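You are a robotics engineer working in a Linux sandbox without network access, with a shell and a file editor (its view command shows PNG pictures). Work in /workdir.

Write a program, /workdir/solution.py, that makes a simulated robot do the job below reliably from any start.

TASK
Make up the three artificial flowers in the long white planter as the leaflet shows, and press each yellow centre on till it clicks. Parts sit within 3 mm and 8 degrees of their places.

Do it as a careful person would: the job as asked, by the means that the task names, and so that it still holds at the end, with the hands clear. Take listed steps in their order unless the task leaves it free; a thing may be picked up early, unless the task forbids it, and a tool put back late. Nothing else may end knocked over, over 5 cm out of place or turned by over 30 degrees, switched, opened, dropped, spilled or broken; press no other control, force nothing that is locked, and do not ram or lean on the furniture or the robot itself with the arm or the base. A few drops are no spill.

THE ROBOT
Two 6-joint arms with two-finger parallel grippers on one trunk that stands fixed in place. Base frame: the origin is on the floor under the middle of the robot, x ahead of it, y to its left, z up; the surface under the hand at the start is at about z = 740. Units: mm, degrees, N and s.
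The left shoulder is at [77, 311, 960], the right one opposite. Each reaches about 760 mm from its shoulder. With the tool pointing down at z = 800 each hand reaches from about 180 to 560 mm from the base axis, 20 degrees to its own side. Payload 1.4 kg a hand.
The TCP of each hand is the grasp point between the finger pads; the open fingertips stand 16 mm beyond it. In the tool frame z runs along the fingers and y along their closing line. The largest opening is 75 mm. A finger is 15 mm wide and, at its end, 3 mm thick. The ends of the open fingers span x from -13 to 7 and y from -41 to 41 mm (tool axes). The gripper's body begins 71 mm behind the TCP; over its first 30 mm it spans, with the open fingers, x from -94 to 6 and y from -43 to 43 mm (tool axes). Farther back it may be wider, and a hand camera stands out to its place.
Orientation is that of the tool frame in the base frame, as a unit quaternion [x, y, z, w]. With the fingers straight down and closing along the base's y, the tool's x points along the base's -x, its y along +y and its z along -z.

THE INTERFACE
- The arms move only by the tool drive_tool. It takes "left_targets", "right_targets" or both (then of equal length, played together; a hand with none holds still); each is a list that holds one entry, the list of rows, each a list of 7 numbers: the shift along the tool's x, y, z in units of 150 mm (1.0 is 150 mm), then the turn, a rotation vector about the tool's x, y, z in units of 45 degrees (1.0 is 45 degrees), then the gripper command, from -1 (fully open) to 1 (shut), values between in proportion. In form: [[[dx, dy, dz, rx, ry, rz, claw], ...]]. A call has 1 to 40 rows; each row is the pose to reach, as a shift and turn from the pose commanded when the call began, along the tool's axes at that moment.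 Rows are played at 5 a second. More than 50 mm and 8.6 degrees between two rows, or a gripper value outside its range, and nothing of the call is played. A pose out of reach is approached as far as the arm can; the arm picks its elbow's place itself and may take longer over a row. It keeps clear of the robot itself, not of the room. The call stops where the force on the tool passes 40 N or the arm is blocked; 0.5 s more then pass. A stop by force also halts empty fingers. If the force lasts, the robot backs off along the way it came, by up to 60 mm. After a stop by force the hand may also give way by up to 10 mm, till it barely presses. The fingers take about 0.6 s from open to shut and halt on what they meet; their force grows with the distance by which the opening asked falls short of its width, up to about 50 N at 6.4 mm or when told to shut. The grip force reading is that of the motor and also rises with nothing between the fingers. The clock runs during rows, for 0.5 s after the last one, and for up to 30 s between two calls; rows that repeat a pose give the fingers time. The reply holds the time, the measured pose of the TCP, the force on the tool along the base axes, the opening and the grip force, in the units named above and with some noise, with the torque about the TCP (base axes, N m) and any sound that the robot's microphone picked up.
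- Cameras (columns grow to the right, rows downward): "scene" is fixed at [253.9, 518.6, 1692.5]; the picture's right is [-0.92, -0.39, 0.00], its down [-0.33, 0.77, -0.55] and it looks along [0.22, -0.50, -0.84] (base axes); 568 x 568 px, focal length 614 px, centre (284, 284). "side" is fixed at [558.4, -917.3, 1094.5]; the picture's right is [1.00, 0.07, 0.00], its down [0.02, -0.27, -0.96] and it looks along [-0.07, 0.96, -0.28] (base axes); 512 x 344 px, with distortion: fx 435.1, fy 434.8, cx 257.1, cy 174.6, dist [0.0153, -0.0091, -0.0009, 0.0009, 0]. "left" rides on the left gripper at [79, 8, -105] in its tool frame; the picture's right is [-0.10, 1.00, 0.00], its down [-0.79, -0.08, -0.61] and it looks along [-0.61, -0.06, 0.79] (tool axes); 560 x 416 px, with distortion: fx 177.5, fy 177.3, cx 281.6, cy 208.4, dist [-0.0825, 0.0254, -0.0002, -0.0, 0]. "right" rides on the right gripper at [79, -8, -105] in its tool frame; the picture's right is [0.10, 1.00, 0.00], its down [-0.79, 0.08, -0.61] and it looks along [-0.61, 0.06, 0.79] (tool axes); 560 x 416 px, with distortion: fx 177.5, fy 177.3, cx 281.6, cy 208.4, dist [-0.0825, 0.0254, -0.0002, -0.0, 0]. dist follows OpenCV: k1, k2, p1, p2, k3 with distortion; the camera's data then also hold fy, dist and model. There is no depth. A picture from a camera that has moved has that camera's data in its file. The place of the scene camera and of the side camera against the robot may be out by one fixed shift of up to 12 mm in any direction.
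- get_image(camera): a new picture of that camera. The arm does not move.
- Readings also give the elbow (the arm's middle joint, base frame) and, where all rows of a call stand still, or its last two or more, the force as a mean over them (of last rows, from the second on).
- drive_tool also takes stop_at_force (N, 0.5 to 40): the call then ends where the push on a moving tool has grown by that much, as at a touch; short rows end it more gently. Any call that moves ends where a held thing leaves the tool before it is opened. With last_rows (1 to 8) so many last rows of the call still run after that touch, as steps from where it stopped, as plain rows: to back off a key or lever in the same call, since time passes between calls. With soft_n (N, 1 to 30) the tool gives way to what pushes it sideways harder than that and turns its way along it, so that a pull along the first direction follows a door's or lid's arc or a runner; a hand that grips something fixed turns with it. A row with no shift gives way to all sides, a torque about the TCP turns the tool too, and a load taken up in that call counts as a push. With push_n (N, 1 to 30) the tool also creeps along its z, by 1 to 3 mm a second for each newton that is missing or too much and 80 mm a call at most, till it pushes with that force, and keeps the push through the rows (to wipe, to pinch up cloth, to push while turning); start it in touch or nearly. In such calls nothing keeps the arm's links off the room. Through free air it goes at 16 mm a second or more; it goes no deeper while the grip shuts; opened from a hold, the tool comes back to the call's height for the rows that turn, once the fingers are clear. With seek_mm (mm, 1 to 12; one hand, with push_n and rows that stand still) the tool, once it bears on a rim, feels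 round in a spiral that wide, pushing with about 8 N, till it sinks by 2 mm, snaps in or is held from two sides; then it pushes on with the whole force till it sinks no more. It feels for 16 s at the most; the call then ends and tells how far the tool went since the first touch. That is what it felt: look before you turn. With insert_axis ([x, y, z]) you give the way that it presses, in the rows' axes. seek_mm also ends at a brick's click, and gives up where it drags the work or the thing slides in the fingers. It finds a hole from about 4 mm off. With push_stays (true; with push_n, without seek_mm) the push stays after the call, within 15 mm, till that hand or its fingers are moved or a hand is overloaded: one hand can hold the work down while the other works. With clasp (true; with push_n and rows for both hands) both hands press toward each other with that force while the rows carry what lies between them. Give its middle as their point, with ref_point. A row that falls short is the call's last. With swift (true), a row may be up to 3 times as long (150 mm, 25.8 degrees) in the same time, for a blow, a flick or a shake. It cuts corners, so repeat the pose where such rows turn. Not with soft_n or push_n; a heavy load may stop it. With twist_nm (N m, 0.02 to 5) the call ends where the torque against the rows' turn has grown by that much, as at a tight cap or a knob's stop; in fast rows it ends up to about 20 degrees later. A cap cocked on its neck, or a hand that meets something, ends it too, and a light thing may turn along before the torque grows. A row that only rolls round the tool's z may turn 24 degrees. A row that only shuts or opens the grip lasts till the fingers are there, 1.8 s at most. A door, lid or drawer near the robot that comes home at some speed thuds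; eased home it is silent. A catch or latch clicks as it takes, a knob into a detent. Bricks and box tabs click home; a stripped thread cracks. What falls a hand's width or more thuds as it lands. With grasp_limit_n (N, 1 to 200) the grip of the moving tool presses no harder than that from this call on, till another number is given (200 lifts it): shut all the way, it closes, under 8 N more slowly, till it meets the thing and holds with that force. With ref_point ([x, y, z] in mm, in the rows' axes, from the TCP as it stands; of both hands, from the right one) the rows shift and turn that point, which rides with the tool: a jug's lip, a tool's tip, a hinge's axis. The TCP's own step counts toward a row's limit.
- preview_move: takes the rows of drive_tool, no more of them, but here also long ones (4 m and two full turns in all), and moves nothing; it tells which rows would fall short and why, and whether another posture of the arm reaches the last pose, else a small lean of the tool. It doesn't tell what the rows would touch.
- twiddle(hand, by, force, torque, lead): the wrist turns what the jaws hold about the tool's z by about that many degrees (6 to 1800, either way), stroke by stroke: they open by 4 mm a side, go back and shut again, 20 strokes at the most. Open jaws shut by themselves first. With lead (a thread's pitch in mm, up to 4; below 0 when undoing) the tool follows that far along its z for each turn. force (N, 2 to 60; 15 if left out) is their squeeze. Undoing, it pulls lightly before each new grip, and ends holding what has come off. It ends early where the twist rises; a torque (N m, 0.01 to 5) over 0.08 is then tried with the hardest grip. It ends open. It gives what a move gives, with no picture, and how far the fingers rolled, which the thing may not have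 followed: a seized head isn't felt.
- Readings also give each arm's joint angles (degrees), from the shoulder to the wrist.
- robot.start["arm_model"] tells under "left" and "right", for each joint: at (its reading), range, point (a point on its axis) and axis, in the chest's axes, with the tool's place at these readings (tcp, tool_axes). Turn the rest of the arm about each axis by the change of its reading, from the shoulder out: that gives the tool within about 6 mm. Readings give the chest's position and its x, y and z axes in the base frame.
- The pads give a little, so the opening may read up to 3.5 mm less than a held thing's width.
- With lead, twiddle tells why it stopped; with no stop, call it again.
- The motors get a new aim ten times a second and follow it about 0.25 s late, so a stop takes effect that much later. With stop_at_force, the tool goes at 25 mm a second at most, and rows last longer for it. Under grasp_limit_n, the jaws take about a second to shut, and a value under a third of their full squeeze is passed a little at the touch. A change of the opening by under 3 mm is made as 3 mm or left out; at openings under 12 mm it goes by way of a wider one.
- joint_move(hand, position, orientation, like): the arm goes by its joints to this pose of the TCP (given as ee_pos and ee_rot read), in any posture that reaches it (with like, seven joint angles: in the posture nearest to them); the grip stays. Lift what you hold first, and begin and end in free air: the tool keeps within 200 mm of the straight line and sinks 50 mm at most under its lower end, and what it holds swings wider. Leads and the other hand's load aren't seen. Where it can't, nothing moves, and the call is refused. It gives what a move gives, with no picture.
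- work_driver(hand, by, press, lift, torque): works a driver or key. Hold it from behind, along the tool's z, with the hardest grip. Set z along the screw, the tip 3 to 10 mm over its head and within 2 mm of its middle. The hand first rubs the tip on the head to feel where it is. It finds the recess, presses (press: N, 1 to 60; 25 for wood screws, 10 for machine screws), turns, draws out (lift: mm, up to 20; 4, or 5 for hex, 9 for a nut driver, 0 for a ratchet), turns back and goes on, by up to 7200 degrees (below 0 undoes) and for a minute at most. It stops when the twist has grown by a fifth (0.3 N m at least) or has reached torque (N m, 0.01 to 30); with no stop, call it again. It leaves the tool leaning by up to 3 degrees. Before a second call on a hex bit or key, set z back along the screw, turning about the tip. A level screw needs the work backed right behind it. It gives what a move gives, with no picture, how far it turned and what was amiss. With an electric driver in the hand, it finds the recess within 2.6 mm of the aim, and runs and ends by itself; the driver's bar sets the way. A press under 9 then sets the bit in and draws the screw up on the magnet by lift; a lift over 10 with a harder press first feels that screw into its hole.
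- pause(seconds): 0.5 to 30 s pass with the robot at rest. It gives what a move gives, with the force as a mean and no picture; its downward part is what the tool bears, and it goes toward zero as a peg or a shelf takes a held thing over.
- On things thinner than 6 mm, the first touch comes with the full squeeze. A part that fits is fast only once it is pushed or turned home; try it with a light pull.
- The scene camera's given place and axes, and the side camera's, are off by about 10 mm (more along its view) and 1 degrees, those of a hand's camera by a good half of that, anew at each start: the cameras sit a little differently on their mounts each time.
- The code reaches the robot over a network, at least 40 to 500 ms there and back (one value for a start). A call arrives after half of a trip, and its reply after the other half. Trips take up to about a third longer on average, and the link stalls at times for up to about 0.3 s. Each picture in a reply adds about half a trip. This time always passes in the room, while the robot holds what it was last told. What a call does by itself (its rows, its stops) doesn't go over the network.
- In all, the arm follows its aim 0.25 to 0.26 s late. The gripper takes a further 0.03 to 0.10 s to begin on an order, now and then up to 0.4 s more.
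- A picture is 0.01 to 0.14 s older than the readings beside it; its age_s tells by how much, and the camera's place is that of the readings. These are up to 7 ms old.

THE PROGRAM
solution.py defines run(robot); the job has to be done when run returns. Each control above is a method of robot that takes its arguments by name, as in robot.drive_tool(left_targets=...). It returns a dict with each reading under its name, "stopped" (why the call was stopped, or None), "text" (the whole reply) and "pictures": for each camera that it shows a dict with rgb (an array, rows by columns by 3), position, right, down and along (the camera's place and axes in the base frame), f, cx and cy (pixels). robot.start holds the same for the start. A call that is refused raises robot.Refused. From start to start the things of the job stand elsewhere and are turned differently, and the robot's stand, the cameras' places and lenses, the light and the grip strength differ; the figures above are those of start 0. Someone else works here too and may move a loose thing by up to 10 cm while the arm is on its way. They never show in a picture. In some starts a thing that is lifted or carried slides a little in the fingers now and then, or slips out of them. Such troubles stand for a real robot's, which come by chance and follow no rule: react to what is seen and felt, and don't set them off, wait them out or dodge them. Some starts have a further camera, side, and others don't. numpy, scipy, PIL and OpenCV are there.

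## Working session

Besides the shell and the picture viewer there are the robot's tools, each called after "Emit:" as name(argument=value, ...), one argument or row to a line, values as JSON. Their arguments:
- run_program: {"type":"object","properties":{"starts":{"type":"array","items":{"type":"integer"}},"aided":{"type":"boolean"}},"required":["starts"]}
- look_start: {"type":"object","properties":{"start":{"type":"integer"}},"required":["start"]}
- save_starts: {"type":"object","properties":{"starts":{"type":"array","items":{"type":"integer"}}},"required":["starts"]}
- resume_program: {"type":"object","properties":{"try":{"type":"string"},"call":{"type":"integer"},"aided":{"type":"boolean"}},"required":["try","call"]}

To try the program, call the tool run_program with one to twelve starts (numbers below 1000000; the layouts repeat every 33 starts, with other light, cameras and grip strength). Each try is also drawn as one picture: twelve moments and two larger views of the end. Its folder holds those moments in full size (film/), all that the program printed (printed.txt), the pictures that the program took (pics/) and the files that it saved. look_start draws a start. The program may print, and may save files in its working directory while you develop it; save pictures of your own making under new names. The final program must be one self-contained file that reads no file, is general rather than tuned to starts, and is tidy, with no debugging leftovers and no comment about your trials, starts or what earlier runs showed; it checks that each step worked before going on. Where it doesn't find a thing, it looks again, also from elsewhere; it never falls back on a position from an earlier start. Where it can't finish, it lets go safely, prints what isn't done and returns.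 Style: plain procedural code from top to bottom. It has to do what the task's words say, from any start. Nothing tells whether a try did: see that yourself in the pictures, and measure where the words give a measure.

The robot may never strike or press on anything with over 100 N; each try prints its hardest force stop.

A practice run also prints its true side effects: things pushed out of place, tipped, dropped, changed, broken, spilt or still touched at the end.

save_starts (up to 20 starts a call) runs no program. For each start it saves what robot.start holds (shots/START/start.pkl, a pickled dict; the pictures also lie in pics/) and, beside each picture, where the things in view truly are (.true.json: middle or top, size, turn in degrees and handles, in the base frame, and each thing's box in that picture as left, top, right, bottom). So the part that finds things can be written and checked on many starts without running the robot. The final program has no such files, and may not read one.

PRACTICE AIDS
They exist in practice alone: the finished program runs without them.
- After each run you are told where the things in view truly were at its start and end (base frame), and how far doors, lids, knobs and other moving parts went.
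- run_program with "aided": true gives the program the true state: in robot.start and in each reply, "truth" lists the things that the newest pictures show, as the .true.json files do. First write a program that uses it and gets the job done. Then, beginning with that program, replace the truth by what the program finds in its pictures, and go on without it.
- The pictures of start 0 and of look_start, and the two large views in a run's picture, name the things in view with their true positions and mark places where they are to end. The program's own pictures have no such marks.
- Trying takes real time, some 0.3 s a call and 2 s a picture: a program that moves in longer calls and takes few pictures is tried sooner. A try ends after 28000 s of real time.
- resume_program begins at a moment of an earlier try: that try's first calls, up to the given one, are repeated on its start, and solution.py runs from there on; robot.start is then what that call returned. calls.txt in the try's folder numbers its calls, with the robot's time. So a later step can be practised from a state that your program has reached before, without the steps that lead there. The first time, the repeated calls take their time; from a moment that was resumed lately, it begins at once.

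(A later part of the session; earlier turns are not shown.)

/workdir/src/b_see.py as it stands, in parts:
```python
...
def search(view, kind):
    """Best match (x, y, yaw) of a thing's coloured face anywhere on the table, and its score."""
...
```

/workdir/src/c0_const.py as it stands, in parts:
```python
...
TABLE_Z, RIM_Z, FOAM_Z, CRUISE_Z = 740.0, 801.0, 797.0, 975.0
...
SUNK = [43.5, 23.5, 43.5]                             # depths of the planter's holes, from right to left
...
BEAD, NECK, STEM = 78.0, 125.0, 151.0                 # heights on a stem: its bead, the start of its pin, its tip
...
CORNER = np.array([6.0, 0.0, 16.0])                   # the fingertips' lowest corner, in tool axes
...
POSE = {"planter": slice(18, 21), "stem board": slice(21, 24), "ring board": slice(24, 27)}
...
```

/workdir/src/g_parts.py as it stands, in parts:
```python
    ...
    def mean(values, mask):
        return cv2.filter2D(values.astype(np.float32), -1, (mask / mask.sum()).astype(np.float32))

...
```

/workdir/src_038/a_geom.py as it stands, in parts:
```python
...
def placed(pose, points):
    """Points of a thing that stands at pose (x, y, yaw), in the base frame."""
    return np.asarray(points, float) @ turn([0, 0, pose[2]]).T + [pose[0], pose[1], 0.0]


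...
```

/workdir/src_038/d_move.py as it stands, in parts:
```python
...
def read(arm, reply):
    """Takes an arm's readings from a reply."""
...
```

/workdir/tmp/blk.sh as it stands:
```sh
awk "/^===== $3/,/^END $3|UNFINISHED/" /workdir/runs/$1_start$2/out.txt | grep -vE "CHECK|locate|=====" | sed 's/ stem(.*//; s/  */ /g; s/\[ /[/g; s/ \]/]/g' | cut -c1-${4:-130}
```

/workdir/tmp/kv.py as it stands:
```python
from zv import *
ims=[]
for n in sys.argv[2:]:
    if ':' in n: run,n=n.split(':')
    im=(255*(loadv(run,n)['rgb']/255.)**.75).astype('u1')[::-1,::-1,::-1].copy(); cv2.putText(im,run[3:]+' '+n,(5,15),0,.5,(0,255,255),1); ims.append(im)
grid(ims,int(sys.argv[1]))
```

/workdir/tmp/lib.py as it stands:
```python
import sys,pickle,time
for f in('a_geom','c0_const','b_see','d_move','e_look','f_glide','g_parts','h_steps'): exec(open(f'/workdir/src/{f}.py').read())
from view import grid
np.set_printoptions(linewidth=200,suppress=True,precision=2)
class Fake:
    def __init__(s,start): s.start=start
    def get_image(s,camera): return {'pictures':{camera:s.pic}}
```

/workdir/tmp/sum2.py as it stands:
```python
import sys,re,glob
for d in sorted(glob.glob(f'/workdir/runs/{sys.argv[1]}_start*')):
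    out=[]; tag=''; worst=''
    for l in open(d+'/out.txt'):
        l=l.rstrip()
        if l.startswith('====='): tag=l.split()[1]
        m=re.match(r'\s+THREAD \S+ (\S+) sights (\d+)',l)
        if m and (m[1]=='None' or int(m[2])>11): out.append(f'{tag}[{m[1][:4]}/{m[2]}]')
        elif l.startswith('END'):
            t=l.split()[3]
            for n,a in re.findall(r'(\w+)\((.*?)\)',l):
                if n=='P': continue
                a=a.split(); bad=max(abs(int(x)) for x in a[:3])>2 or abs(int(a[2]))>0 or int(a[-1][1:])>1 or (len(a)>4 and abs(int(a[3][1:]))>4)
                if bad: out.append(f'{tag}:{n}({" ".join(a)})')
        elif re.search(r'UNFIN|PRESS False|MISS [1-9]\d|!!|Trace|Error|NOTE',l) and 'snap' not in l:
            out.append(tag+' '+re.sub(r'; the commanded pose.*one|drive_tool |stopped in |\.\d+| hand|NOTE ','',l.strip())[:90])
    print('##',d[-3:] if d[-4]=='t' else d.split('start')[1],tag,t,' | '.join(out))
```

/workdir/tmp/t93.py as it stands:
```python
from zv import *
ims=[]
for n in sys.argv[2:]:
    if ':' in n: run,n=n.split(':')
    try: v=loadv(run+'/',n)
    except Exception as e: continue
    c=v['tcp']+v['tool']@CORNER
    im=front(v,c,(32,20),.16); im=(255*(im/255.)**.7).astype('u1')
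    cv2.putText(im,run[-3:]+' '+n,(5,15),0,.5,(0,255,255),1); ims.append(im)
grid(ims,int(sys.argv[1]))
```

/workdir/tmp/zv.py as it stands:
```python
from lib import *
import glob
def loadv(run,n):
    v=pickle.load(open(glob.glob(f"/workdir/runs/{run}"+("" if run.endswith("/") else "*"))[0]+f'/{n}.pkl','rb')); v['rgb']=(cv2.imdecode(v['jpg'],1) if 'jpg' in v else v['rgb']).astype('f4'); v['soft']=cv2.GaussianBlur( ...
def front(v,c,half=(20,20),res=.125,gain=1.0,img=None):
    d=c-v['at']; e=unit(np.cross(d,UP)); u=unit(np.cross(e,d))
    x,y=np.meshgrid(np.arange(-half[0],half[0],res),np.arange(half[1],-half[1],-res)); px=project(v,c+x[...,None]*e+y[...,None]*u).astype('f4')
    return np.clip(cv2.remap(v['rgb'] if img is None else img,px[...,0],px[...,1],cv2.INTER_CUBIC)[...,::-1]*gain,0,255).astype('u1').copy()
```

```bash
cd /workdir; python tmp/sum2.py 040; bash tmp/blk.sh 040 167 C2 150 | head -40;  bash tmp/blk.sh 040 168 C2 150 | head -40
```

```text
## 136 Y1 996.8 s0 shift s0 left planter 20 | s1:st(2 -3 1 t3) | L0 grasp failed L0
## 146 Y1 975.6 s0 shift s0 left planter 21
## 153 Y1 874.7 L1:la(0 0 0 y-5 t0) | S1:la(0 0 0 y-5 t0) | Y1:la(0 1 0 y-5 t0)
## 160 Y1 1133.8 s0 shift s0 left planter 21
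## 165 Y1 1061.3 s1[11.6/15] | S0:sm(0 0 0 y-5 t0) | Y0:sm(-1 1 0 y-5 t0)
## 166 Y1 907.9 
## 167 C2 309.2 C2 !! 276 row 8 (left): the held thing left the tool thud | C2 UNFINISHED C2 a leaf collar has slipped out of the fingers
## 168 Y1 1094.4 s0 shift s0 left planter 20 | C2:co(1 1 0 y-24 t0) | L2:co(1 1 0 y-24 t0) | L1 grasp failed L1 | L1 grasp failed L1 | S2:co(1 1 0 y-24 t0) | Y2:co(1 1 0 y-24 t0)
 LEVEL 0 [1.1 5.4 0.9] [-0.2 -4.3 1.] rest 0.2 match 3.5
 LEVEL 1 [0.3 -0.1 0.4] [-0.2 -3.5 1.] rest 0.1 match 3.7
 claw 0 11.8 (543 354 772 y23 t0)
 lift 25.0 [0.7 0.1 26.2] w 11.8 (543 355 798 y23 t0)
 !! 276 drive_tool stopped in row 8 (left hand): the held thing left the tool; the commanded pose is now the measured one thud
UNFINISHED C2 a leaf collar has slipped out of the fingers
 LEVEL 0 [-0.1 1.5 -1.4] [-0.1 -1. 1.2] rest 1.0 match 3.2
 LEVEL 1 [0.7 1.1 -1.2] [-0.1 -2. 1.2] rest 1.4 match 3.1
 LEVEL 2 [0.7 0.7 -1.] [-0.1 -2. 1.2] rest 1.3 match 3.2
 claw 0 12.5 (550 335 772 y6 t0)
 lift 25.0 [1.1 0.4 24.8] w 12.5 (551 336 796 y-19 t0)
 1 miss [2.6 0.3] h 26.5 twist [0.9 2.8 -0.2] stems 0.84 0.87 match [4.04 3.16] neck 4.2 0.68 side -0.2 -4.4 (539 34 928 y-17 t3)
 2 miss [0.6 0.9] h 28.8 twist [1.2 3.5 -0.4] stems 0.86 0.86 match [4.12 3.34] neck 4.2 1.00 (541 34 930 y-17 t3)
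 3 miss [0.3 0.3] h 28.8 twist [1.1 3.6 -0.6] stems 0.87 0.87 match [3.94 3.5] neck 4.2 1.00 (541 35 930 y-17 t3)
 aligned 28.83580222583555
 dip 30.8 [-2.1 1.4 -29.5] (539 36 901 y-17 t1)
 THREAD C2 0.6213253897201412 sights 3
 4 miss [1.6 -1.1] h 12.4 twist [-0.6 0.9 -0.5] stems 0.95 0.89 match [3.63 4.52] neck 4.2 1.00 (539 36 901 y-17 t1)
 5 miss [0.4 -0.] h 14.4 twist [-0.4 1.4 -0.5] stems 0.96 0.89 match [3.86 4.36] neck 4.2 1.00 (541 35 903 y-17 t1)
 aligned 14.369777962976059
 dip 26.4 [-2.5 1.8 -24.7] (538 37 879 y-17 t2)
 THREAD C2 10.298192915038612 sights 5
 lift -39.7 [0.5 -0.7 -38.6] w 12.5 (539 36 841 y-17 t2)
 claw 21.5 21.5 (539 36 841 y-17 t2)
 lift 25.0 [1. -0.6 24.8] w 21.5 (539 36 839 y-17 t0)
 CONFIRM 912 100 True
END C2 t 414.8 st(1 1 0 t0) co(1 1 0 y-24 t0) P(547 -34 y-83)
```

```bash
cd /workdir; cat > tmp/t99.py <<'E'
import glob,re,numpy as np
R=[]
for run in ('036','038','039','040'):
  for f in sorted(glob.glob(f'/workdir/runs/{run}_start*/out.txt')):
    for b in open(f).read().split('===== ')[1:]:
        if b[0]!='C': continue
        m=re.search(r'(?:LEVEL (?:\d )?\[([^\]]*)\].*\n\s+)?claw 0 (\S+) \(\S+ \S+ \S+ y(\S+) t(\S+)\).*?-> \(\S+ \S+ \S+ y(\S+) t(\S+)\).*\n\s+lift 25.0 \[.*?\] w (\S+) \(\S+ \S+ \S+ y(\S+) t(\S+)\)',b)
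        if not m: continue
        a=[float(x) for x in m[1].split()] if m[1] else [9,9,9]
        e=re.search(r'END C\d.*co\(\S+ \S+ \S+ y(\S+)',b)
        R.append((float(m[2]),f[14:17]+f[23:26],b[:2],a[0]+(1.5 if run=='040' else 2),a[2]+7.5,a[1],int(m[5])-int(m[3]),int(m[8])-int(m[5]),m[7],m[9],e and e[1]))
R.sort()
print(len(R))
for r in R:
    if r[0]<12.3 or r[0]>12.9 or abs(r[6])>1 or abs(r[7])>2 or r[-1] is None or abs(int(r[-1]))>2: print('w%.1f %s %s f%.1f h%.1f s%.1f dyaw close %d lift %d w%s t%s end %s'%r)
A=np.array([r[3:6] for r in R if r[1][:3]=='040']); print(A.mean(0),A.std(0)); print(np.unique([r[0] for r in R],return_counts=True))
E
python tmp/t99.py; cd tmp; python t93.py 4 040_start167:C2_v C2_p C0_v C0_p 040_start168:C2_v C2_p C0_v C0_p 040_start166:C2_v C2_p C1_v C1_p; sed -n 270,277p ../runs/040_start167/calls.txt
```

```text
108
w11.5 038157 C1 f3.4 h8.1 s1.0 dyaw close 0 lift 0 w11.5 t0 end 0
w11.5 038158 C0 f2.4 h8.3 s0.9 dyaw close -1 lift 0 w11.5 t0 end 0
w11.5 039157 C1 f3.3 h7.7 s0.7 dyaw close -1 lift 0 w11.5 t0 end 0
w11.5 039157 C2 f2.2 h8.3 s0.9 dyaw close 0 lift 0 w11.5 t1 end 0
w11.5 039158 C1 f2.1 h8.2 s1.6 dyaw close 0 lift 0 w11.5 t0 end 0
w11.5 039158 C2 f2.0 h8.1 s-0.5 dyaw close -1 lift 0 w11.5 t2 end -1
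w11.5 039162 C1 f3.0 h8.1 s-1.3 dyaw close -1 lift 0 w11.5 t1 end 0
w11.6 036136 C0 f11.0 h16.5 s9.0 dyaw close 2 lift 0 w11.6 t2 end 2
w11.6 038150 C1 f2.8 h8.7 s0.3 dyaw close 0 lift 0 w11.6 t0 end 1
w11.6 038154 C0 f3.7 h8.5 s1.4 dyaw close 3 lift 0 w11.6 t2 end 3
w11.6 038154 C1 f3.6 h8.1 s-0.2 dyaw close -1 lift 0 w11.6 t0 end 0
w11.6 038154 C2 f2.5 h7.6 s0.7 dyaw close 0 lift 0 w11.6 t1 end 0
w11.6 038160 C0 f2.2 h8.6 s0.5 dyaw close 0 lift 0 w11.6 t1 end 1
w11.6 039136 C0 f3.2 h7.7 s0.1 dyaw close 0 lift 0 w11.6 t0 end 1
w11.6 039153 C1 f2.4 h8.2 s-0.2 dyaw close 0 lift 0 w11.6 t0 end 0
w11.6 039160 C0 f2.7 h8.3 s1.4 dyaw close 0 lift 0 w11.6 t2 end 0
w11.6 039160 C1 f1.6 h8.4 s-0.7 dyaw close -1 lift 0 w11.6 t1 end 0
w11.6 039160 C2 f3.3 h8.0 s0.8 dyaw close -2 lift 0 w11.6 t0 end -1
w11.6 039164 C2 f2.6 h8.0 s-0.7 dyaw close 0 lift 0 w11.6 t1 end 0
w11.7 036143 C1 f11.0 h16.5 s9.0 dyaw close 1 lift 0 w11.7 t1 end 1
w11.7 038153 C1 f0.4 h6.4 s0.6 dyaw close 0 lift 0 w11.7 t1 end 0
w11.7 038153 C2 f2.3 h8.1 s0.8 dyaw close 0 lift 0 w11.7 t0 end 1
w11.7 039153 C2 f1.2 h6.7 s-0.3 dyaw close 0 lift 0 w11.7 t1 end 1
w11.7 039155 C0 f3.1 h8.7 s2.0 dyaw close 1 lift 0 w11.7 t2 end 3
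w11.7 040153 C0 f1.8 h8.2 s0.7 dyaw close 0 lift 0 w11.7 t0 end 1
w11.7 040153 C1 f1.7 h7.4 s0.2 dyaw close 0 lift 0 w11.7 t0 end 0
w11.7 040153 C2 f1.2 h7.6 s0.5 dyaw close 0 lift 0 w11.7 t0 end 1
w11.7 040166 C0 f2.2 h6.2 s0.2 dyaw close 0 lift 0 w11.7 t0 end 3
w11.7 040166 C1 f2.0 h7.8 s0.0 dyaw close 0 lift 0 w11.7 t1 end 1
w11.7 040166 C2 f2.6 h6.8 s1.0 dyaw close 0 lift 0 w11.7 t1 end 1
w11.8 036136 C1 f11.0 h16.5 s9.0 dyaw close -2 lift 0 w11.8 t2 end -2
w11.8 036144 C2 f11.0 h16.5 s9.0 dyaw close 0 lift 0 w11.8 t0 end 0
w11.8 038150 C0 f1.6 h6.9 s1.1 dyaw close 0 lift 0 w11.8 t0 end 0
w11.8 038157 C0 f1.6 h6.9 s1.3 dyaw close -1 lift 0 w11.8 t2 end 0
w11.8 038157 C2 f1.8 h6.5 s0.1 dyaw close -3 lift 0 w11.8 t0 end -3
w11.8 039136 C1 f1.6 h7.8 s0.7 dyaw close 1 lift 0 w11.8 t1 end 2
w11.8 039136 C2 f2.6 h6.8 s2.5 dyaw close 2 lift 0 w11.8 t3 end 2
w11.8 039146 C0 f2.7 h8.1 s-0.7 dyaw close 0 lift 0 w11.8 t0 end 1
w11.8 039157 C0 f0.7 h6.8 s1.0 dyaw close 0 lift 0 w11.8 t1 end 1
w11.8 039162 C0 f0.9 h7.2 s1.7 dyaw close 1 lift 0 w11.8 t1 end 2
w11.8 039162 C2 f2.4 h7.1 s1.2 dyaw close 2 lift 0 w11.8 t2 end 2
w11.8 040136 C1 f1.6 h6.5 s-0.2 dyaw close 0 lift 0 w11.8 t1 end 1
w11.8 040167 C2 f1.8 h7.9 s-0.1 dyaw close 0 lift 0 w11.8 t0 end None
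w11.9 036134 C0 f11.0 h16.5 s9.0 dyaw close 0 lift 0 w11.9 t1 end 1
w11.9 036134 C1 f11.0 h16.5 s9.0 dyaw close 0 lift 0 w11.9 t0 end 0
w11.9 036134 C2 f11.0 h16.5 s9.0 dyaw close 0 lift 0 w11.9 t1 end 1
w11.9 036136 C2 f11.0 h16.5 s9.0 dyaw close 0 lift 0 w11.9 t0 end 1
w11.9 036137 C0 f11.0 h16.5 s9.0 dyaw close 0 lift 0 w11.9 t1 end 1
w11.9 036137 C1 f11.0 h16.5 s9.0 dyaw close 0 lift 0 w11.9 t0 end 0
w11.9 036137 C2 f11.0 h16.5 s9.0 dyaw close 0 lift 0 w11.9 t0 end 0
w11.9 036141 C0 f11.0 h16.5 s9.0 dyaw close 0 lift 0 w11.9 t1 end 0
w11.9 036141 C1 f11.0 h16.5 s9.0 dyaw close 0 lift 0 w11.9 t0 end 1
w11.9 036141 C2 f11.0 h16.5 s9.0 dyaw close 0 lift 0 w11.9 t0 end 0
w11.9 036147 C0 f11.0 h16.5 s9.0 dyaw close 0 lift 0 w11.9 t0 end 1
w11.9 036147 C1 f11.0 h16.5 s9.0 dyaw close 0 lift 0 w11.9 t0 end 1
w11.9 036147 C2 f11.0 h16.5 s9.0 dyaw close 0 lift 0 w11.9 t0 end 1
w11.9 038136 C0 f0.5 h6.9 s1.6 dyaw close 0 lift 0 w11.9 t3 end 1
w11.9 038136 C1 f0.5 h8.0 s0.1 dyaw close 0 lift 0 w11.8 t1 end 1
w11.9 038136 C2 f-1.7 h5.3 s-1.9 dyaw close 1 lift 0 w11.9 t1 end 1
w11.9 038153 C0 f2.9 h8.7 s-0.5 dyaw close 0 lift 0 w11.9 t0 end 1
w11.9 038158 C1 f2.5 h7.2 s0.1 dyaw close 0 lift 0 w11.9 t0 end 0
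w11.9 038158 C2 f2.6 h6.4 s-1.5 dyaw close -3 lift 0 w11.9 t0 end -3
w11.9 038160 C1 f1.1 h7.7 s-0.2 dyaw close 0 lift 0 w11.9 t0 end 0
w11.9 038160 C2 f0.6 h6.8 s0.8 dyaw close 0 lift 0 w11.9 t0 end 1
w11.9 038161 C0 f2.0 h7.4 s0.6 dyaw close 1 lift 0 w11.9 t0 end 0
w11.9 038161 C1 f1.8 h6.3 s-0.4 dyaw close -2 lift 0 w11.9 t1 end -1
w11.9 038161 C2 f0.5 h8.9 s-1.6 dyaw close -2 lift 0 w11.9 t2 end -2
w11.9 039153 C0 f3.0 h8.0 s1.3 dyaw close 0 lift 0 w11.9 t2 end 1
w11.9 039155 C1 f1.5 h8.1 s-0.3 dyaw close 0 lift 0 w11.7 t0 end 1
w11.9 039155 C2 f1.2 h7.3 s1.9 dyaw close 2 lift 0 w11.9 t3 end 3
w11.9 039158 C0 f1.2 h8.4 s0.5 dyaw close 0 lift 0 w11.9 t0 end 0
w11.9 039164 C0 f2.8 h7.5 s0.4 dyaw close 0 lift 0 w11.8 t0 end 0
w11.9 039164 C1 f2.4 h7.6 s0.3 dyaw close 0 lift 0 w11.9 t1 end 0
w11.9 040136 C0 f1.7 h7.4 s-0.1 dyaw close 0 lift 0 w11.9 t1 end 1
w11.9 040136 C2 f1.1 h7.3 s0.7 dyaw close 0 lift 0 w11.9 t0 end 1
w11.9 040160 C0 f1.2 h7.7 s0.5 dyaw close 0 lift 0 w11.9 t0 end 1
w11.9 040160 C1 f0.7 h7.4 s-0.2 dyaw close 0 lift 0 w11.9 t1 end 0
w11.9 040160 C2 f1.7 h6.6 s-0.2 dyaw close 0 lift 0 w11.9 t0 end 1
w11.9 040165 C0 f2.3 h6.6 s0.2 dyaw close 0 lift 0 w11.9 t1 end 0
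w11.9 040165 C1 f1.5 h7.7 s0.1 dyaw close -1 lift 0 w11.9 t0 end 0
w11.9 040165 C2 f2.3 h7.7 s0.2 dyaw close 0 lift 0 w11.9 t0 end -1
w12.0 036143 C0 f11.0 h16.5 s9.0 dyaw close -2 lift 0 w12.0 t3 end -1
w12.0 036143 C2 f11.0 h16.5 s9.0 dyaw close 0 lift 0 w12.0 t0 end 0
w12.0 036144 C0 f11.0 h16.5 s9.0 dyaw close 0 lift 0 w12.0 t0 end 0
w12.0 036144 C1 f11.0 h16.5 s9.0 dyaw close -1 lift 0 w12.0 t1 end 0
w12.0 036146 C0 f11.0 h16.5 s9.0 dyaw close 1 lift 0 w12.0 t1 end 2
w12.0 036146 C1 f11.0 h16.5 s9.0 dyaw close 0 lift 0 w12.0 t1 end 1
w12.0 036146 C2 f11.0 h16.5 s9.0 dyaw close 0 lift 0 w12.0 t1 end 0
w12.0 036150 C0 f11.0 h16.5 s9.0 dyaw close 0 lift 0 w12.0 t0 end 0
w12.0 036150 C1 f11.0 h16.5 s9.0 dyaw close -2 lift 0 w12.0 t2 end -2
w12.0 036150 C2 f11.0 h16.5 s9.0 dyaw close 1 lift -1 w12.0 t1 end 0
w12.0 038146 C0 f0.0 h6.9 s-0.9 dyaw close 0 lift 0 w12.0 t0 end 1
w12.0 038146 C1 f2.1 h6.5 s1.9 dyaw close 0 lift 0 w12.0 t1 end 0
w12.0 038146 C2 f1.3 h6.5 s0.7 dyaw close 0 lift 0 w12.0 t1 end 0
w12.0 038150 C2 f1.8 h7.8 s1.2 dyaw close -1 lift 0 w12.0 t0 end 0
w12.0 039146 C1 f2.2 h8.1 s-0.7 dyaw close 0 lift 0 w12.0 t0 end 1
w12.0 039146 C2 f2.7 h7.1 s2.2 dyaw close 2 lift 0 w12.0 t3 end 2
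w12.0 039163 C0 f1.0 h6.7 s2.1 dyaw close 0 lift 0 w12.0 t1 end 0
w12.0 039163 C1 f1.6 h6.3 s0.8 dyaw close 0 lift 0 w12.0 t0 end 0
w12.0 039163 C2 f1.3 h6.4 s1.9 dyaw close 0 lift 0 w12.0 t1 end 0
w12.0 040146 C0 f2.0 h7.6 s0.8 dyaw close 2 lift 0 w12.0 t1 end 3
w12.0 040146 C1 f0.7 h7.3 s-0.6 dyaw close 0 lift 0 w12.0 t0 end 0
w12.0 040146 C2 f1.2 h7.2 s-0.2 dyaw close 0 lift 0 w12.0 t0 end 0
w12.0 040167 C0 f2.5 h8.1 s0.3 dyaw close 1 lift 0 w12.0 t1 end 0
w12.0 040167 C1 f1.5 h6.8 s-0.7 dyaw close -1 lift 0 w12.0 t1 end 0
w12.0 040168 C0 f1.1 h7.2 s0.4 dyaw close 0 lift 0 w11.8 t0 end 1
w12.0 040168 C1 f1.8 h7.5 s0.2 dyaw close 0 lift 0 w11.8 t1 end 0
w12.5 040168 C2 f2.2 h6.5 s0.7 dyaw close -25 lift 0 w12.5 t0 end -24
[1.68333333 7.29166667 0.18333333] [0.51774082 0.53144196 0.42295258]
(array([11.5, 11.6, 11.7, 11.8, 11.9, 12. , 12.5]), array([ 7, 12, 11, 13, 38, 26,  1]))
270 334.8 s drive_tool
271 336.6 s drive_tool
272 336.7 s get_image
273 336.9 s get_image
274 341.9 s drive_tool
275 342.0 s get_image
276 344.9 s drive_tool
277 345.7 s joint_move
```

View /workdir/tmp/v.png

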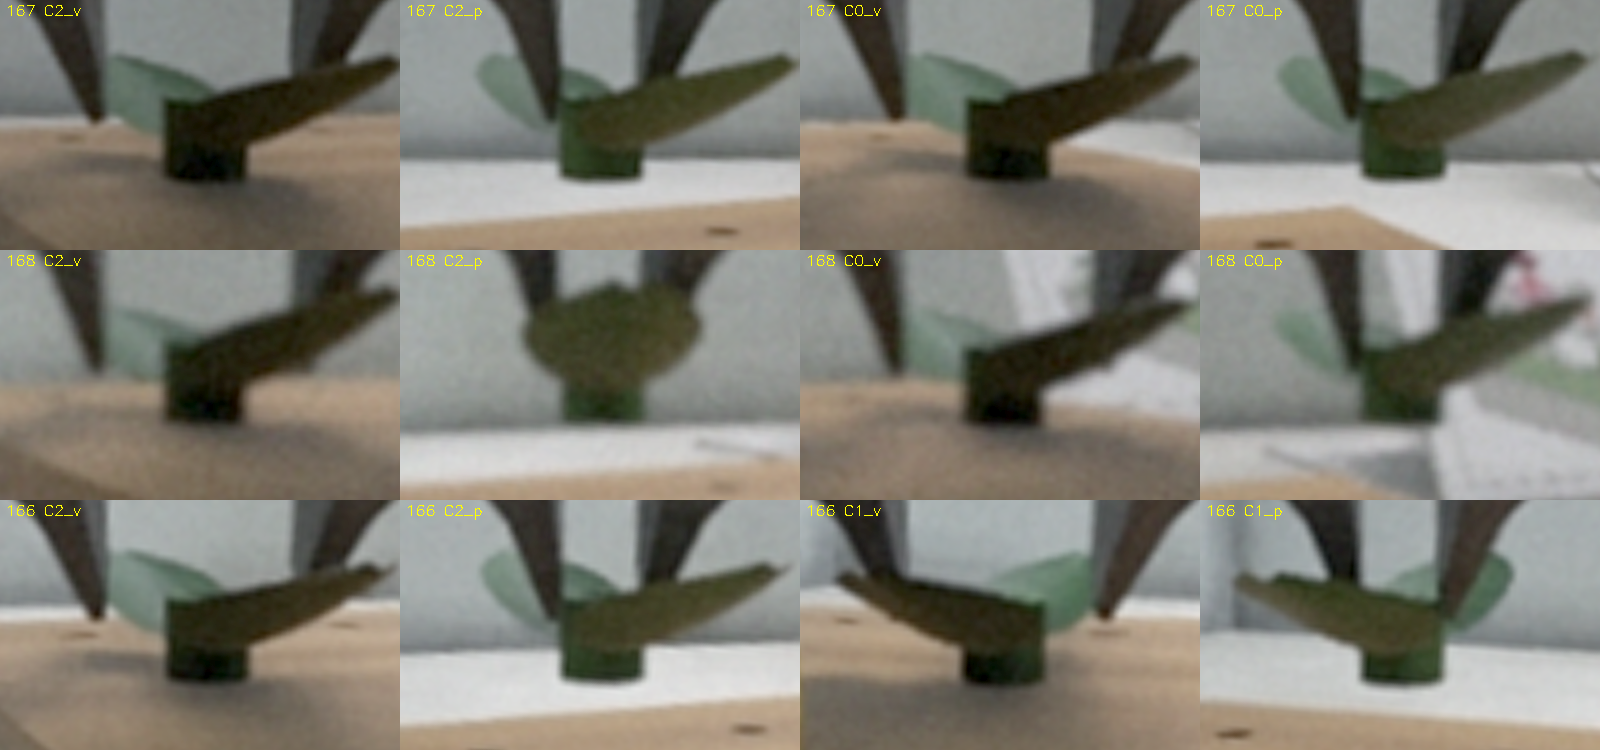

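```bash
cd /workdir; awk "/^===== C2/,/UNFINISHED/" runs/040_start167/out.txt | grep -E "locate|CHECK" | cut -c1-120; awk "/^===== C1/,/END/" runs/040_start167/out.txt | grep -E "locate| 1 miss" | cut -c1-160; cd tmp; python - <<'E'
from zv import *
for run,t in (('040_start167/','C2'),('038_start160/','S1')):
    a=loadv(run,t+'_fa'); print('corner after stop',a['tcp']+a['tool']@CORNER,'planter',a['state'][POSE['planter']], 'stem tip',placed(a['state'][POSE['planter']],[70*(1-int(t[1])),0,FOAM_Z-SUNK[int(t[1])]+STEM]))
E
python kv.py 2 040_start167/:C2_fa C2_fw
```

```text
CHECKPOINT C2 call 253 t 309.2
  locate right planter True 0.81 [557.5 -48.2 -97.9] [ 0.   0.1  0.1 -0.1  0.3 -0.2]
  locate left stem board True 0.72 [569.7 292.4  22.2] [-0.   0.1  0.1  0.1 -0.3  0.5]
  locate left stem board True 0.74 [569.5 295.3  21.6] [ 0.1  0.   0.1  0.1 -0.1  0.3]
  locate left planter True 0.93 [ 532.3  -52.9 -100.8] [ 0.1  0.1 -0.  -0.3  0.3 -0.4]
  locate right planter True 0.89 [555.6 -48.  -98.1] [ 0.   0.   0.   0.   0.1 -0.1]
  locate left stem board True 0.85 [570.6 292.8  22.3] [-0.1 -0.   0.   0.   0.1 -0.1]
  locate left stem board True 0.86 [571.2 292.8  22.2] [-0.  -0.   0.   0.  -0.1  0. ]
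  locate left planter True 0.94 [ 533.7  -57.5 -100.2] [-0.1 -0.1 -0.   0.   0.1 -0.1]
    1 miss [-3.5  1.9] h 29.1 twist [1.9 2.  0.1] stems 0.90 0.94 match [4.65 4.17] neck 3.1 0.91 side 1.2 -3.4 (538 -50 949 y-65 t2)
corner after stop [546.62  17.14 931.57] planter [ 532.3   -52.91 -100.82] stem tip [545.44  15.85 904.5 ]
corner after stop [573.33 -44.13 948.46] planter [570.82 -42.6  -79.17] stem tip [570.82 -42.6  924.5 ]
```

View /workdir/tmp/v.png

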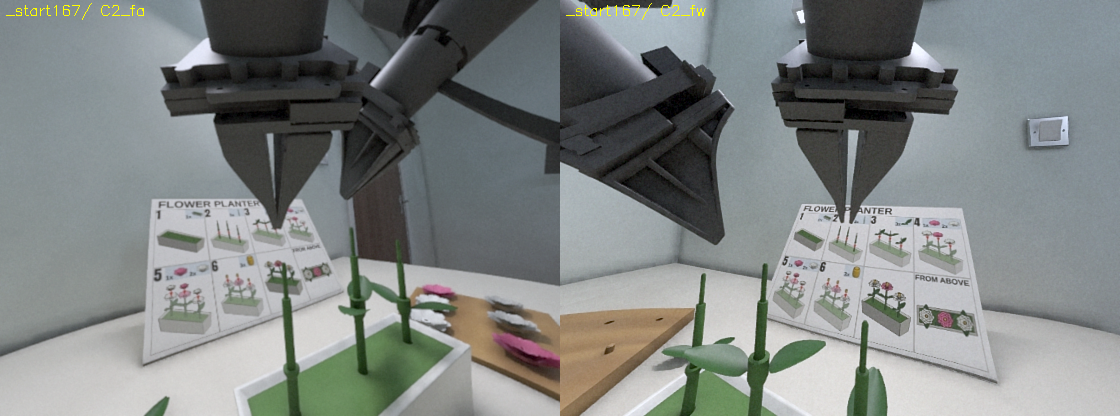

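```bash
cd /workdir; bash tmp/blk.sh 040 136 L0 110 | grep -B7 -A5 "grasp failed" | sed 's/ match 0.0//'; echo; bash tmp/blk.sh 040 168 L1 110 | sed -n '1,/ 1 miss/p' | sed 's/ match 0.0//'; echo;  bash tmp/blk.sh 040 136 s1 110 | tail -9; echo; bash tmp/blk.sh 040 153 L1 170 | grep -vE "LEVEL|CONF" | sed 's/stems.*roll/roll/'; echo;  bash tmp/blk.sh 040 165 S0 170 | grep -vE "LEVEL|CONF" | sed 's/stems.*roll/roll/'
```

```text
 LEVEL 0 [1. -1.5 1.9] [-0. 0.3 0.] rest 1.0
 LEVEL 1 [-0.1 -0.2 1.4] [-0. 0.2 0.] rest 1.2
 claw 0 50.6 (585 -239 756 y90 t0)
 claw 66 65.6 (584 -239 757 y105 t8)
 lift 30.0 [1.8 -0.4 29.7] w 65.6 (585 -240 756 y105 t0)
 NOTE grasp failed L0
 LEVEL 0 [-0. -0.2 -0.7] [-0. 0.2 0.] rest 0.6
 claw 0 55.3 (585 -240 756 y105 t0)
 lift 25.0 [-0.3 0. 23.2] w 55.3 (585 -241 779 y105 t0)
 1 miss [-3.6 1.1] h 15.1 twist [-1.1 2.4 -11.6] stems 0.83 0.92 match 0.77 neck 13.1 0.69 side -2.9 0.8 roll 
 2 miss [2.3 -0.5] h 9.6 twist [-0.4 1. 0.8] stems 0.74 0.90 match 0.78 neck 13.1 1.00 roll 10.9 12.1 spin -10

 LEVEL 0 [-0.9 0. 0.3] [0. -0.4 0.] rest 0.7
 claw 0 50.2 (570 -388 756 y89 t0)
 claw 66 66.1 (577 -387 756 y89 t0)
 lift 30.0 [1.5 -0.6 29.8] w 66.1 (577 -387 756 y89 t0)
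 NOTE grasp failed L1
 LEVEL 0 [-0.8 0.9 -0.] [0.1 -0.8 0.] rest 0.4
 LEVEL 1 [-0.8 1. 0.4] [0.1 -1.6 0.] rest 0.8
 LEVEL 2 [-0.4 0.5 0.7] [0.1 -1.2 0.] rest 0.8
 claw 0 50.0 (577 -387 756 y89 t0)
 claw 66 65.9 (585 -385 757 y91 t5)
 lift 30.0 [1.4 -0.5 28.9] w 65.9 (586 -385 756 y91 t0)
 NOTE grasp failed L1
 LEVEL 0 [-0.2 0.2 -0.4] [0.1 -0.8 0.] rest 0.2
 claw 0 53.8 (586 -385 756 y91 t0)
 lift 25.0 [0.6 -0.9 23.4] w 53.8 (588 -385 780 y88 t4)
 1 miss [-9.8 0.6] h 16.8 twist [-1.6 2.4 7.9] stems 0.85 0.83 match 0.61 neck 10.9 1.67 side -5.2 -4.9 roll -

 4 miss [-1.1 0.9] h 10.1 twist [-0.4 0.1 0.] (535 -36 885 y57 t1)
 5 miss [-0.2 0.2] h 9.7 twist [-0.2 0.3 0.] (534 -35 884 y57 t2)
 aligned 9.719391744340896
 dip 21.7 [-0.6 0.7 -21.3] (533 -34 864 y57 t3)
 THREAD s1 11.543689889445545 sights 5
 lift -9.0 [-0.5 0.2 -7.7] w 5.5 (533 -34 856 y57 t3)
 claw 25 24.5 (533 -34 856 y57 t3) -> (533 -34 850 y57 t3)
 CONFIRM 573 100 True
END s1 t 132.8 st(2 -3 1 t3) P(531 -31 y-93)

 claw 0 54.1 (584 -379 756 y90 t0)
 lift 25.0 [1. -0.6 24.5] w 54.1 (586 -380 781 y82 t1)
 1 miss [-5.8 2.6] h 11.7 twist [-1.5 2.3 10.] roll -11.9 -11.9 spin 9.8 (528 -66 945 y103 t2)
 2 miss [1.8 0.6] h 12.1 twist [-0.6 0.8 2.2] roll -14.5 -13.2 spin 11.3 (521 -64 945 y113 t0)
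 3 miss [0.6 0.1] h 12.6 twist [-0.7 1. 2.1] roll -12.8 -13.0 spin 11.1 (522 -64 946 y113 t0)
 4 miss [0.5 0.1] h 12.8 twist [-0.8 1. 2.3] roll -13.7 -13.2 spin 11.3 (522 -64 946 y113 t0)
 5 miss [0.1 -0.1] h 12.8 twist [-0.8 1.1 2.2] roll -12.8 -13.1 spin 11.2 (522 -64 946 y113 t1)
 aligned 12.790649140128266
 dip 25.8 [-1.5 -0.4 -25.7] (521 -64 921 y113 t2)
 THREAD L1 12.871047676444505 sights 5
 dip 10.1 [-0.7 -0.3 -8.3] (520 -64 912 y113 t3)
 claw 64.4 64.1 (520 -64 912 y113 t3)
 lift 25.0 [1.2 -0.1 22.5] w 64.1 (523 -65 907 y113 t0)
END L1 t 528.8 st(0 0 0 t0) co(0 0 0 y0 t0) la(0 0 0 y-5 t0) P(523 -65 y-88)

 claw 0 37.8 (486 -398 757 y92 t0)
 lift 25.0 [2.3 0.7 25.6] w 37.8 (488 -398 783 y87 t2)
 1 miss [-6.6 0.5] h 14.4 twist [-1.4 2.6 -0.] roll -2.6 -2.6 spin 0.0 (545 -125 928 y151 t4)
 2 miss [2. 1.2] h 8.5 twist [-0.6 1. 2.8] roll -10.8 -6.7 spin 3.0 (538 -124 923 y151 t2)
 3 miss [0.1 -0.2] h 10.3 twist [-0.9 1.5 4.1] roll -9.3 -7.6 spin 4.3 (540 -123 924 y151 t3)
 aligned 10.268480922392769
 dip 18.8 [-1.6 0.4 -17.] (538 -124 908 y151 t2)
 THREAD S0 6.731410577472502 sights 3
 claw 52 51.8 (538 -124 908 y151 t2)
 lift 25.0 [0.3 -0.1 21.7] w 51.8 (538 -124 897 y151 t0)
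END S0 t 730.4 st(0 0 0 t0) co(0 1 0 y0 t0) la(0 1 0 y0 t0) sm(0 0 0 y-5 t0) P(531 -54 y-84)
```

```bash
cd /workdir; ls; wc -l src/*; cat src/a0_head.py src/c0_const.py; cat mk.sh fin.sh
```

```text
__pycache__
ck.sh
fin.sh
lib0.py
mk.sh
pics
runs
shots
solution.py
src
src_025
src_030
src_033
src_035
src_038
src_old
start0
tmp
    6 src/a0_head.py
  132 src/a_geom.py
   98 src/b_see.py
   55 src/c0_const.py
   63 src/d_move.py
  129 src/e_look.py
  133 src/f_glide.py
  210 src/g_parts.py
  473 src/h_steps.py
   26 src/i_run.py
  116 src/x_dev.py
 1441 total
"""Makes up the three artificial flowers: stems, leaf collars, large rings, small rings, centres.

One hand carries a part while the other hand's camera watches from the side. The two views tell how far
the part is from its place; small joint moves take that out, and a dip of the shoulder sets it on.
Lengths are in mm and angles in degrees. Flower k is 0 at the robot's right, 1 in the middle, 2 at its left.
"""


# ---------------------------------------------------------------- the things and the robot

TABLE_Z, RIM_Z, FOAM_Z, CRUISE_Z = 740.0, 801.0, 797.0, 975.0
FOOT_Z = 744.0                                        # the foot of a stem that stands in its board
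THINGS = {
    "planter": {"half": [98.0, 28.6], "rim": [102.2, 32.15], "top": FOAM_Z, "colour": "green",
                "yaw": -90, "side": (-350, 300), "shows": 0.42},
    "stem board": {"half": [100.0, 105.0], "top": 762.0, "colour": "wood", "yaw": 0, "side": (0, 650), "shows": 0.42},
    "ring board": {"half": [85.0, 105.0], "top": 748.0, "colour": "wood", "yaw": 0, "side": (-650, -30), "shows": 0.3},
}
SPACING = 70.0                                        # between the holes of the planter and the pegs of a board
SUNK = [43.5, 23.5, 43.5]                             # depths of the planter's holes, from right to left
LEAVES = [90.0, 35.0, 90.0]                           # the leaflet's angles between leaves and planter
BEAD, NECK, STEM = 78.0, 125.0, 151.0                 # heights on a stem: its bead, the start of its pin, its tip
BAR, PIN = 7.0, 3.0                                   # thickness of a stem and of its pin
HUB, LIP = 5.7, 1.5                                   # radius of a ring's hub, and how far it stands out below
WIDEST = 56.0                                         # a large ring that is held narrower has rolled in the fingers

# x: the row on the board; ahead: how far the fingertips reach past the part's middle;
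# stub: how far the part hangs below them; opening, width and free: the jaws before, while and after they hold it;
# stages: the mark on the stem, the gap above it and the tolerance to align to, the dip past it and its least;
# seat: the heights on the stem and the half width within which the fitted part shows, and its least area there
STALK = {"name": "stem", "board": "stem board", "x": 60.0, "grip": 848.0, "pitch": 55,
         "opening": 37.5, "width": 5.6, "free": 25, "squeeze": 200, "seat": (90, 150, 12, 100)}
COLLAR = {"name": "leaf collar", "board": "stem board", "x": -10.0, "ahead": 1.5, "stub": 7.5,
          "pitch": 55, "opening": 30, "width": 12.5, "free": 21.5, "squeeze": 25, "seat": (75, 110, 40, 100),
          "stages": [(STEM - 13, 24, 0.8, 2, -6), (NECK, 10, 0.45, 12, 5)], "shape": (13.0, 3.5, "leafy")}
CENTRE = {"name": "centre", "board": "stem board", "x": -78.0, "ahead": -1.2, "stub": 8.4,
          "pitch": 55, "opening": 30, "width": 10.9, "free": 15, "squeeze": 200, "seat": (146, 166, 10, 30),
          "stages": [(STEM, 10, 0.35, 10, 3.5)], "shape": (12.0, 5.0, "golden")}
LARGE = {"name": "large ring", "board": "ring board", "x": 40.0, "ahead": -2.0, "stub": 3.5,
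         "pitch": 45, "opening": 66, "width": 55.4, "free": 64.4, "squeeze": 25, "seat": (122, 145, 30, 200),
         "stages": [(STEM, 13, 0.45, 13, 5)], "heading": 127, "pink": -1, "onto": 23.0, "petals": 7}
SMALL = {"name": "small ring", "board": "ring board", "x": -45.0, "ahead": 1.0, "stub": 4.3,
         "pitch": 45, "opening": 52, "width": 37.6, "free": 52, "squeeze": 25, "seat": (145, 168, 20, 50),
         "stages": [(STEM, 13, 0.45, 8.5, 4.5)], "heading": 120, "pink": 1, "onto": 6.5, "petals": 6}

ASIDE = (0, 7, -7)                                    # degrees round the stem, for one look after another
CORNER = np.array([6.0, 0.0, 16.0])                   # the fingertips' lowest corner, in tool axes
BAND = np.array([0.45, 1.7, 1.1, 1.2, 0.9, 0.8])      # degrees by which friction lets a joint trail
SAG = np.array([0.0, 0.3, 0.15, 0.1, 0.0, 0.0])       # degrees by which a joint rests past its command
LEAD = np.array([BAND - SAG, -BAND - SAG])            # degrees by which a command has to lead, up and down
STIFFNESS = np.array([80.0, 80, 80, 10, 10, 10])      # N m a radian
SHOULDER = np.eye(6)[1]

# An arm's state: what its readings miss, where its camera sits and where the things stand.
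OFFSET, DRIFT, MOUNT, LEAN = slice(0, 6), slice(6, 12), slice(12, 15), slice(15, 18)
POSE = {"planter": slice(18, 21), "stem board": slice(21, 24), "ring board": slice(24, 27)}
SPREAD = np.r_[0.1, 1.5, 1.5, 3, 2, 3, [0.35] * 6, 7, 5, 8, 0.5, 0.5, 0.5, [25, 25, 8] * 3]


class Unfinished(Exception):
    """The job can't go on."""
#!/bin/bash
cd /workdir; cat src/a_geom.py src/c0_const.py src/b_see.py src/d_move.py src/e_look.py src/f_glide.py src/g_parts.py src/h_steps.py src/x_dev.py > solution.py; cat >> solution.py
#!/bin/bash
# the final build
cd /workdir; cat src/a0_head.py src/a_geom.py src/c0_const.py src/b_see.py src/d_move.py src/e_look.py src/f_glide.py src/g_parts.py src/h_steps.py src/i_run.py | grep -v '# DEV$' | cat -s | python -c "
import sys,re
s=sys.stdin.read()
s=re.sub(r'\n+(?=(def |class |# -{10}))','\n\n\n',s)
s=re.sub(r'(# -{10}.*)\n+',r'\1\n\n',s)
open('solution.py','w').write(s)"
python -m py_compile solution.py
```

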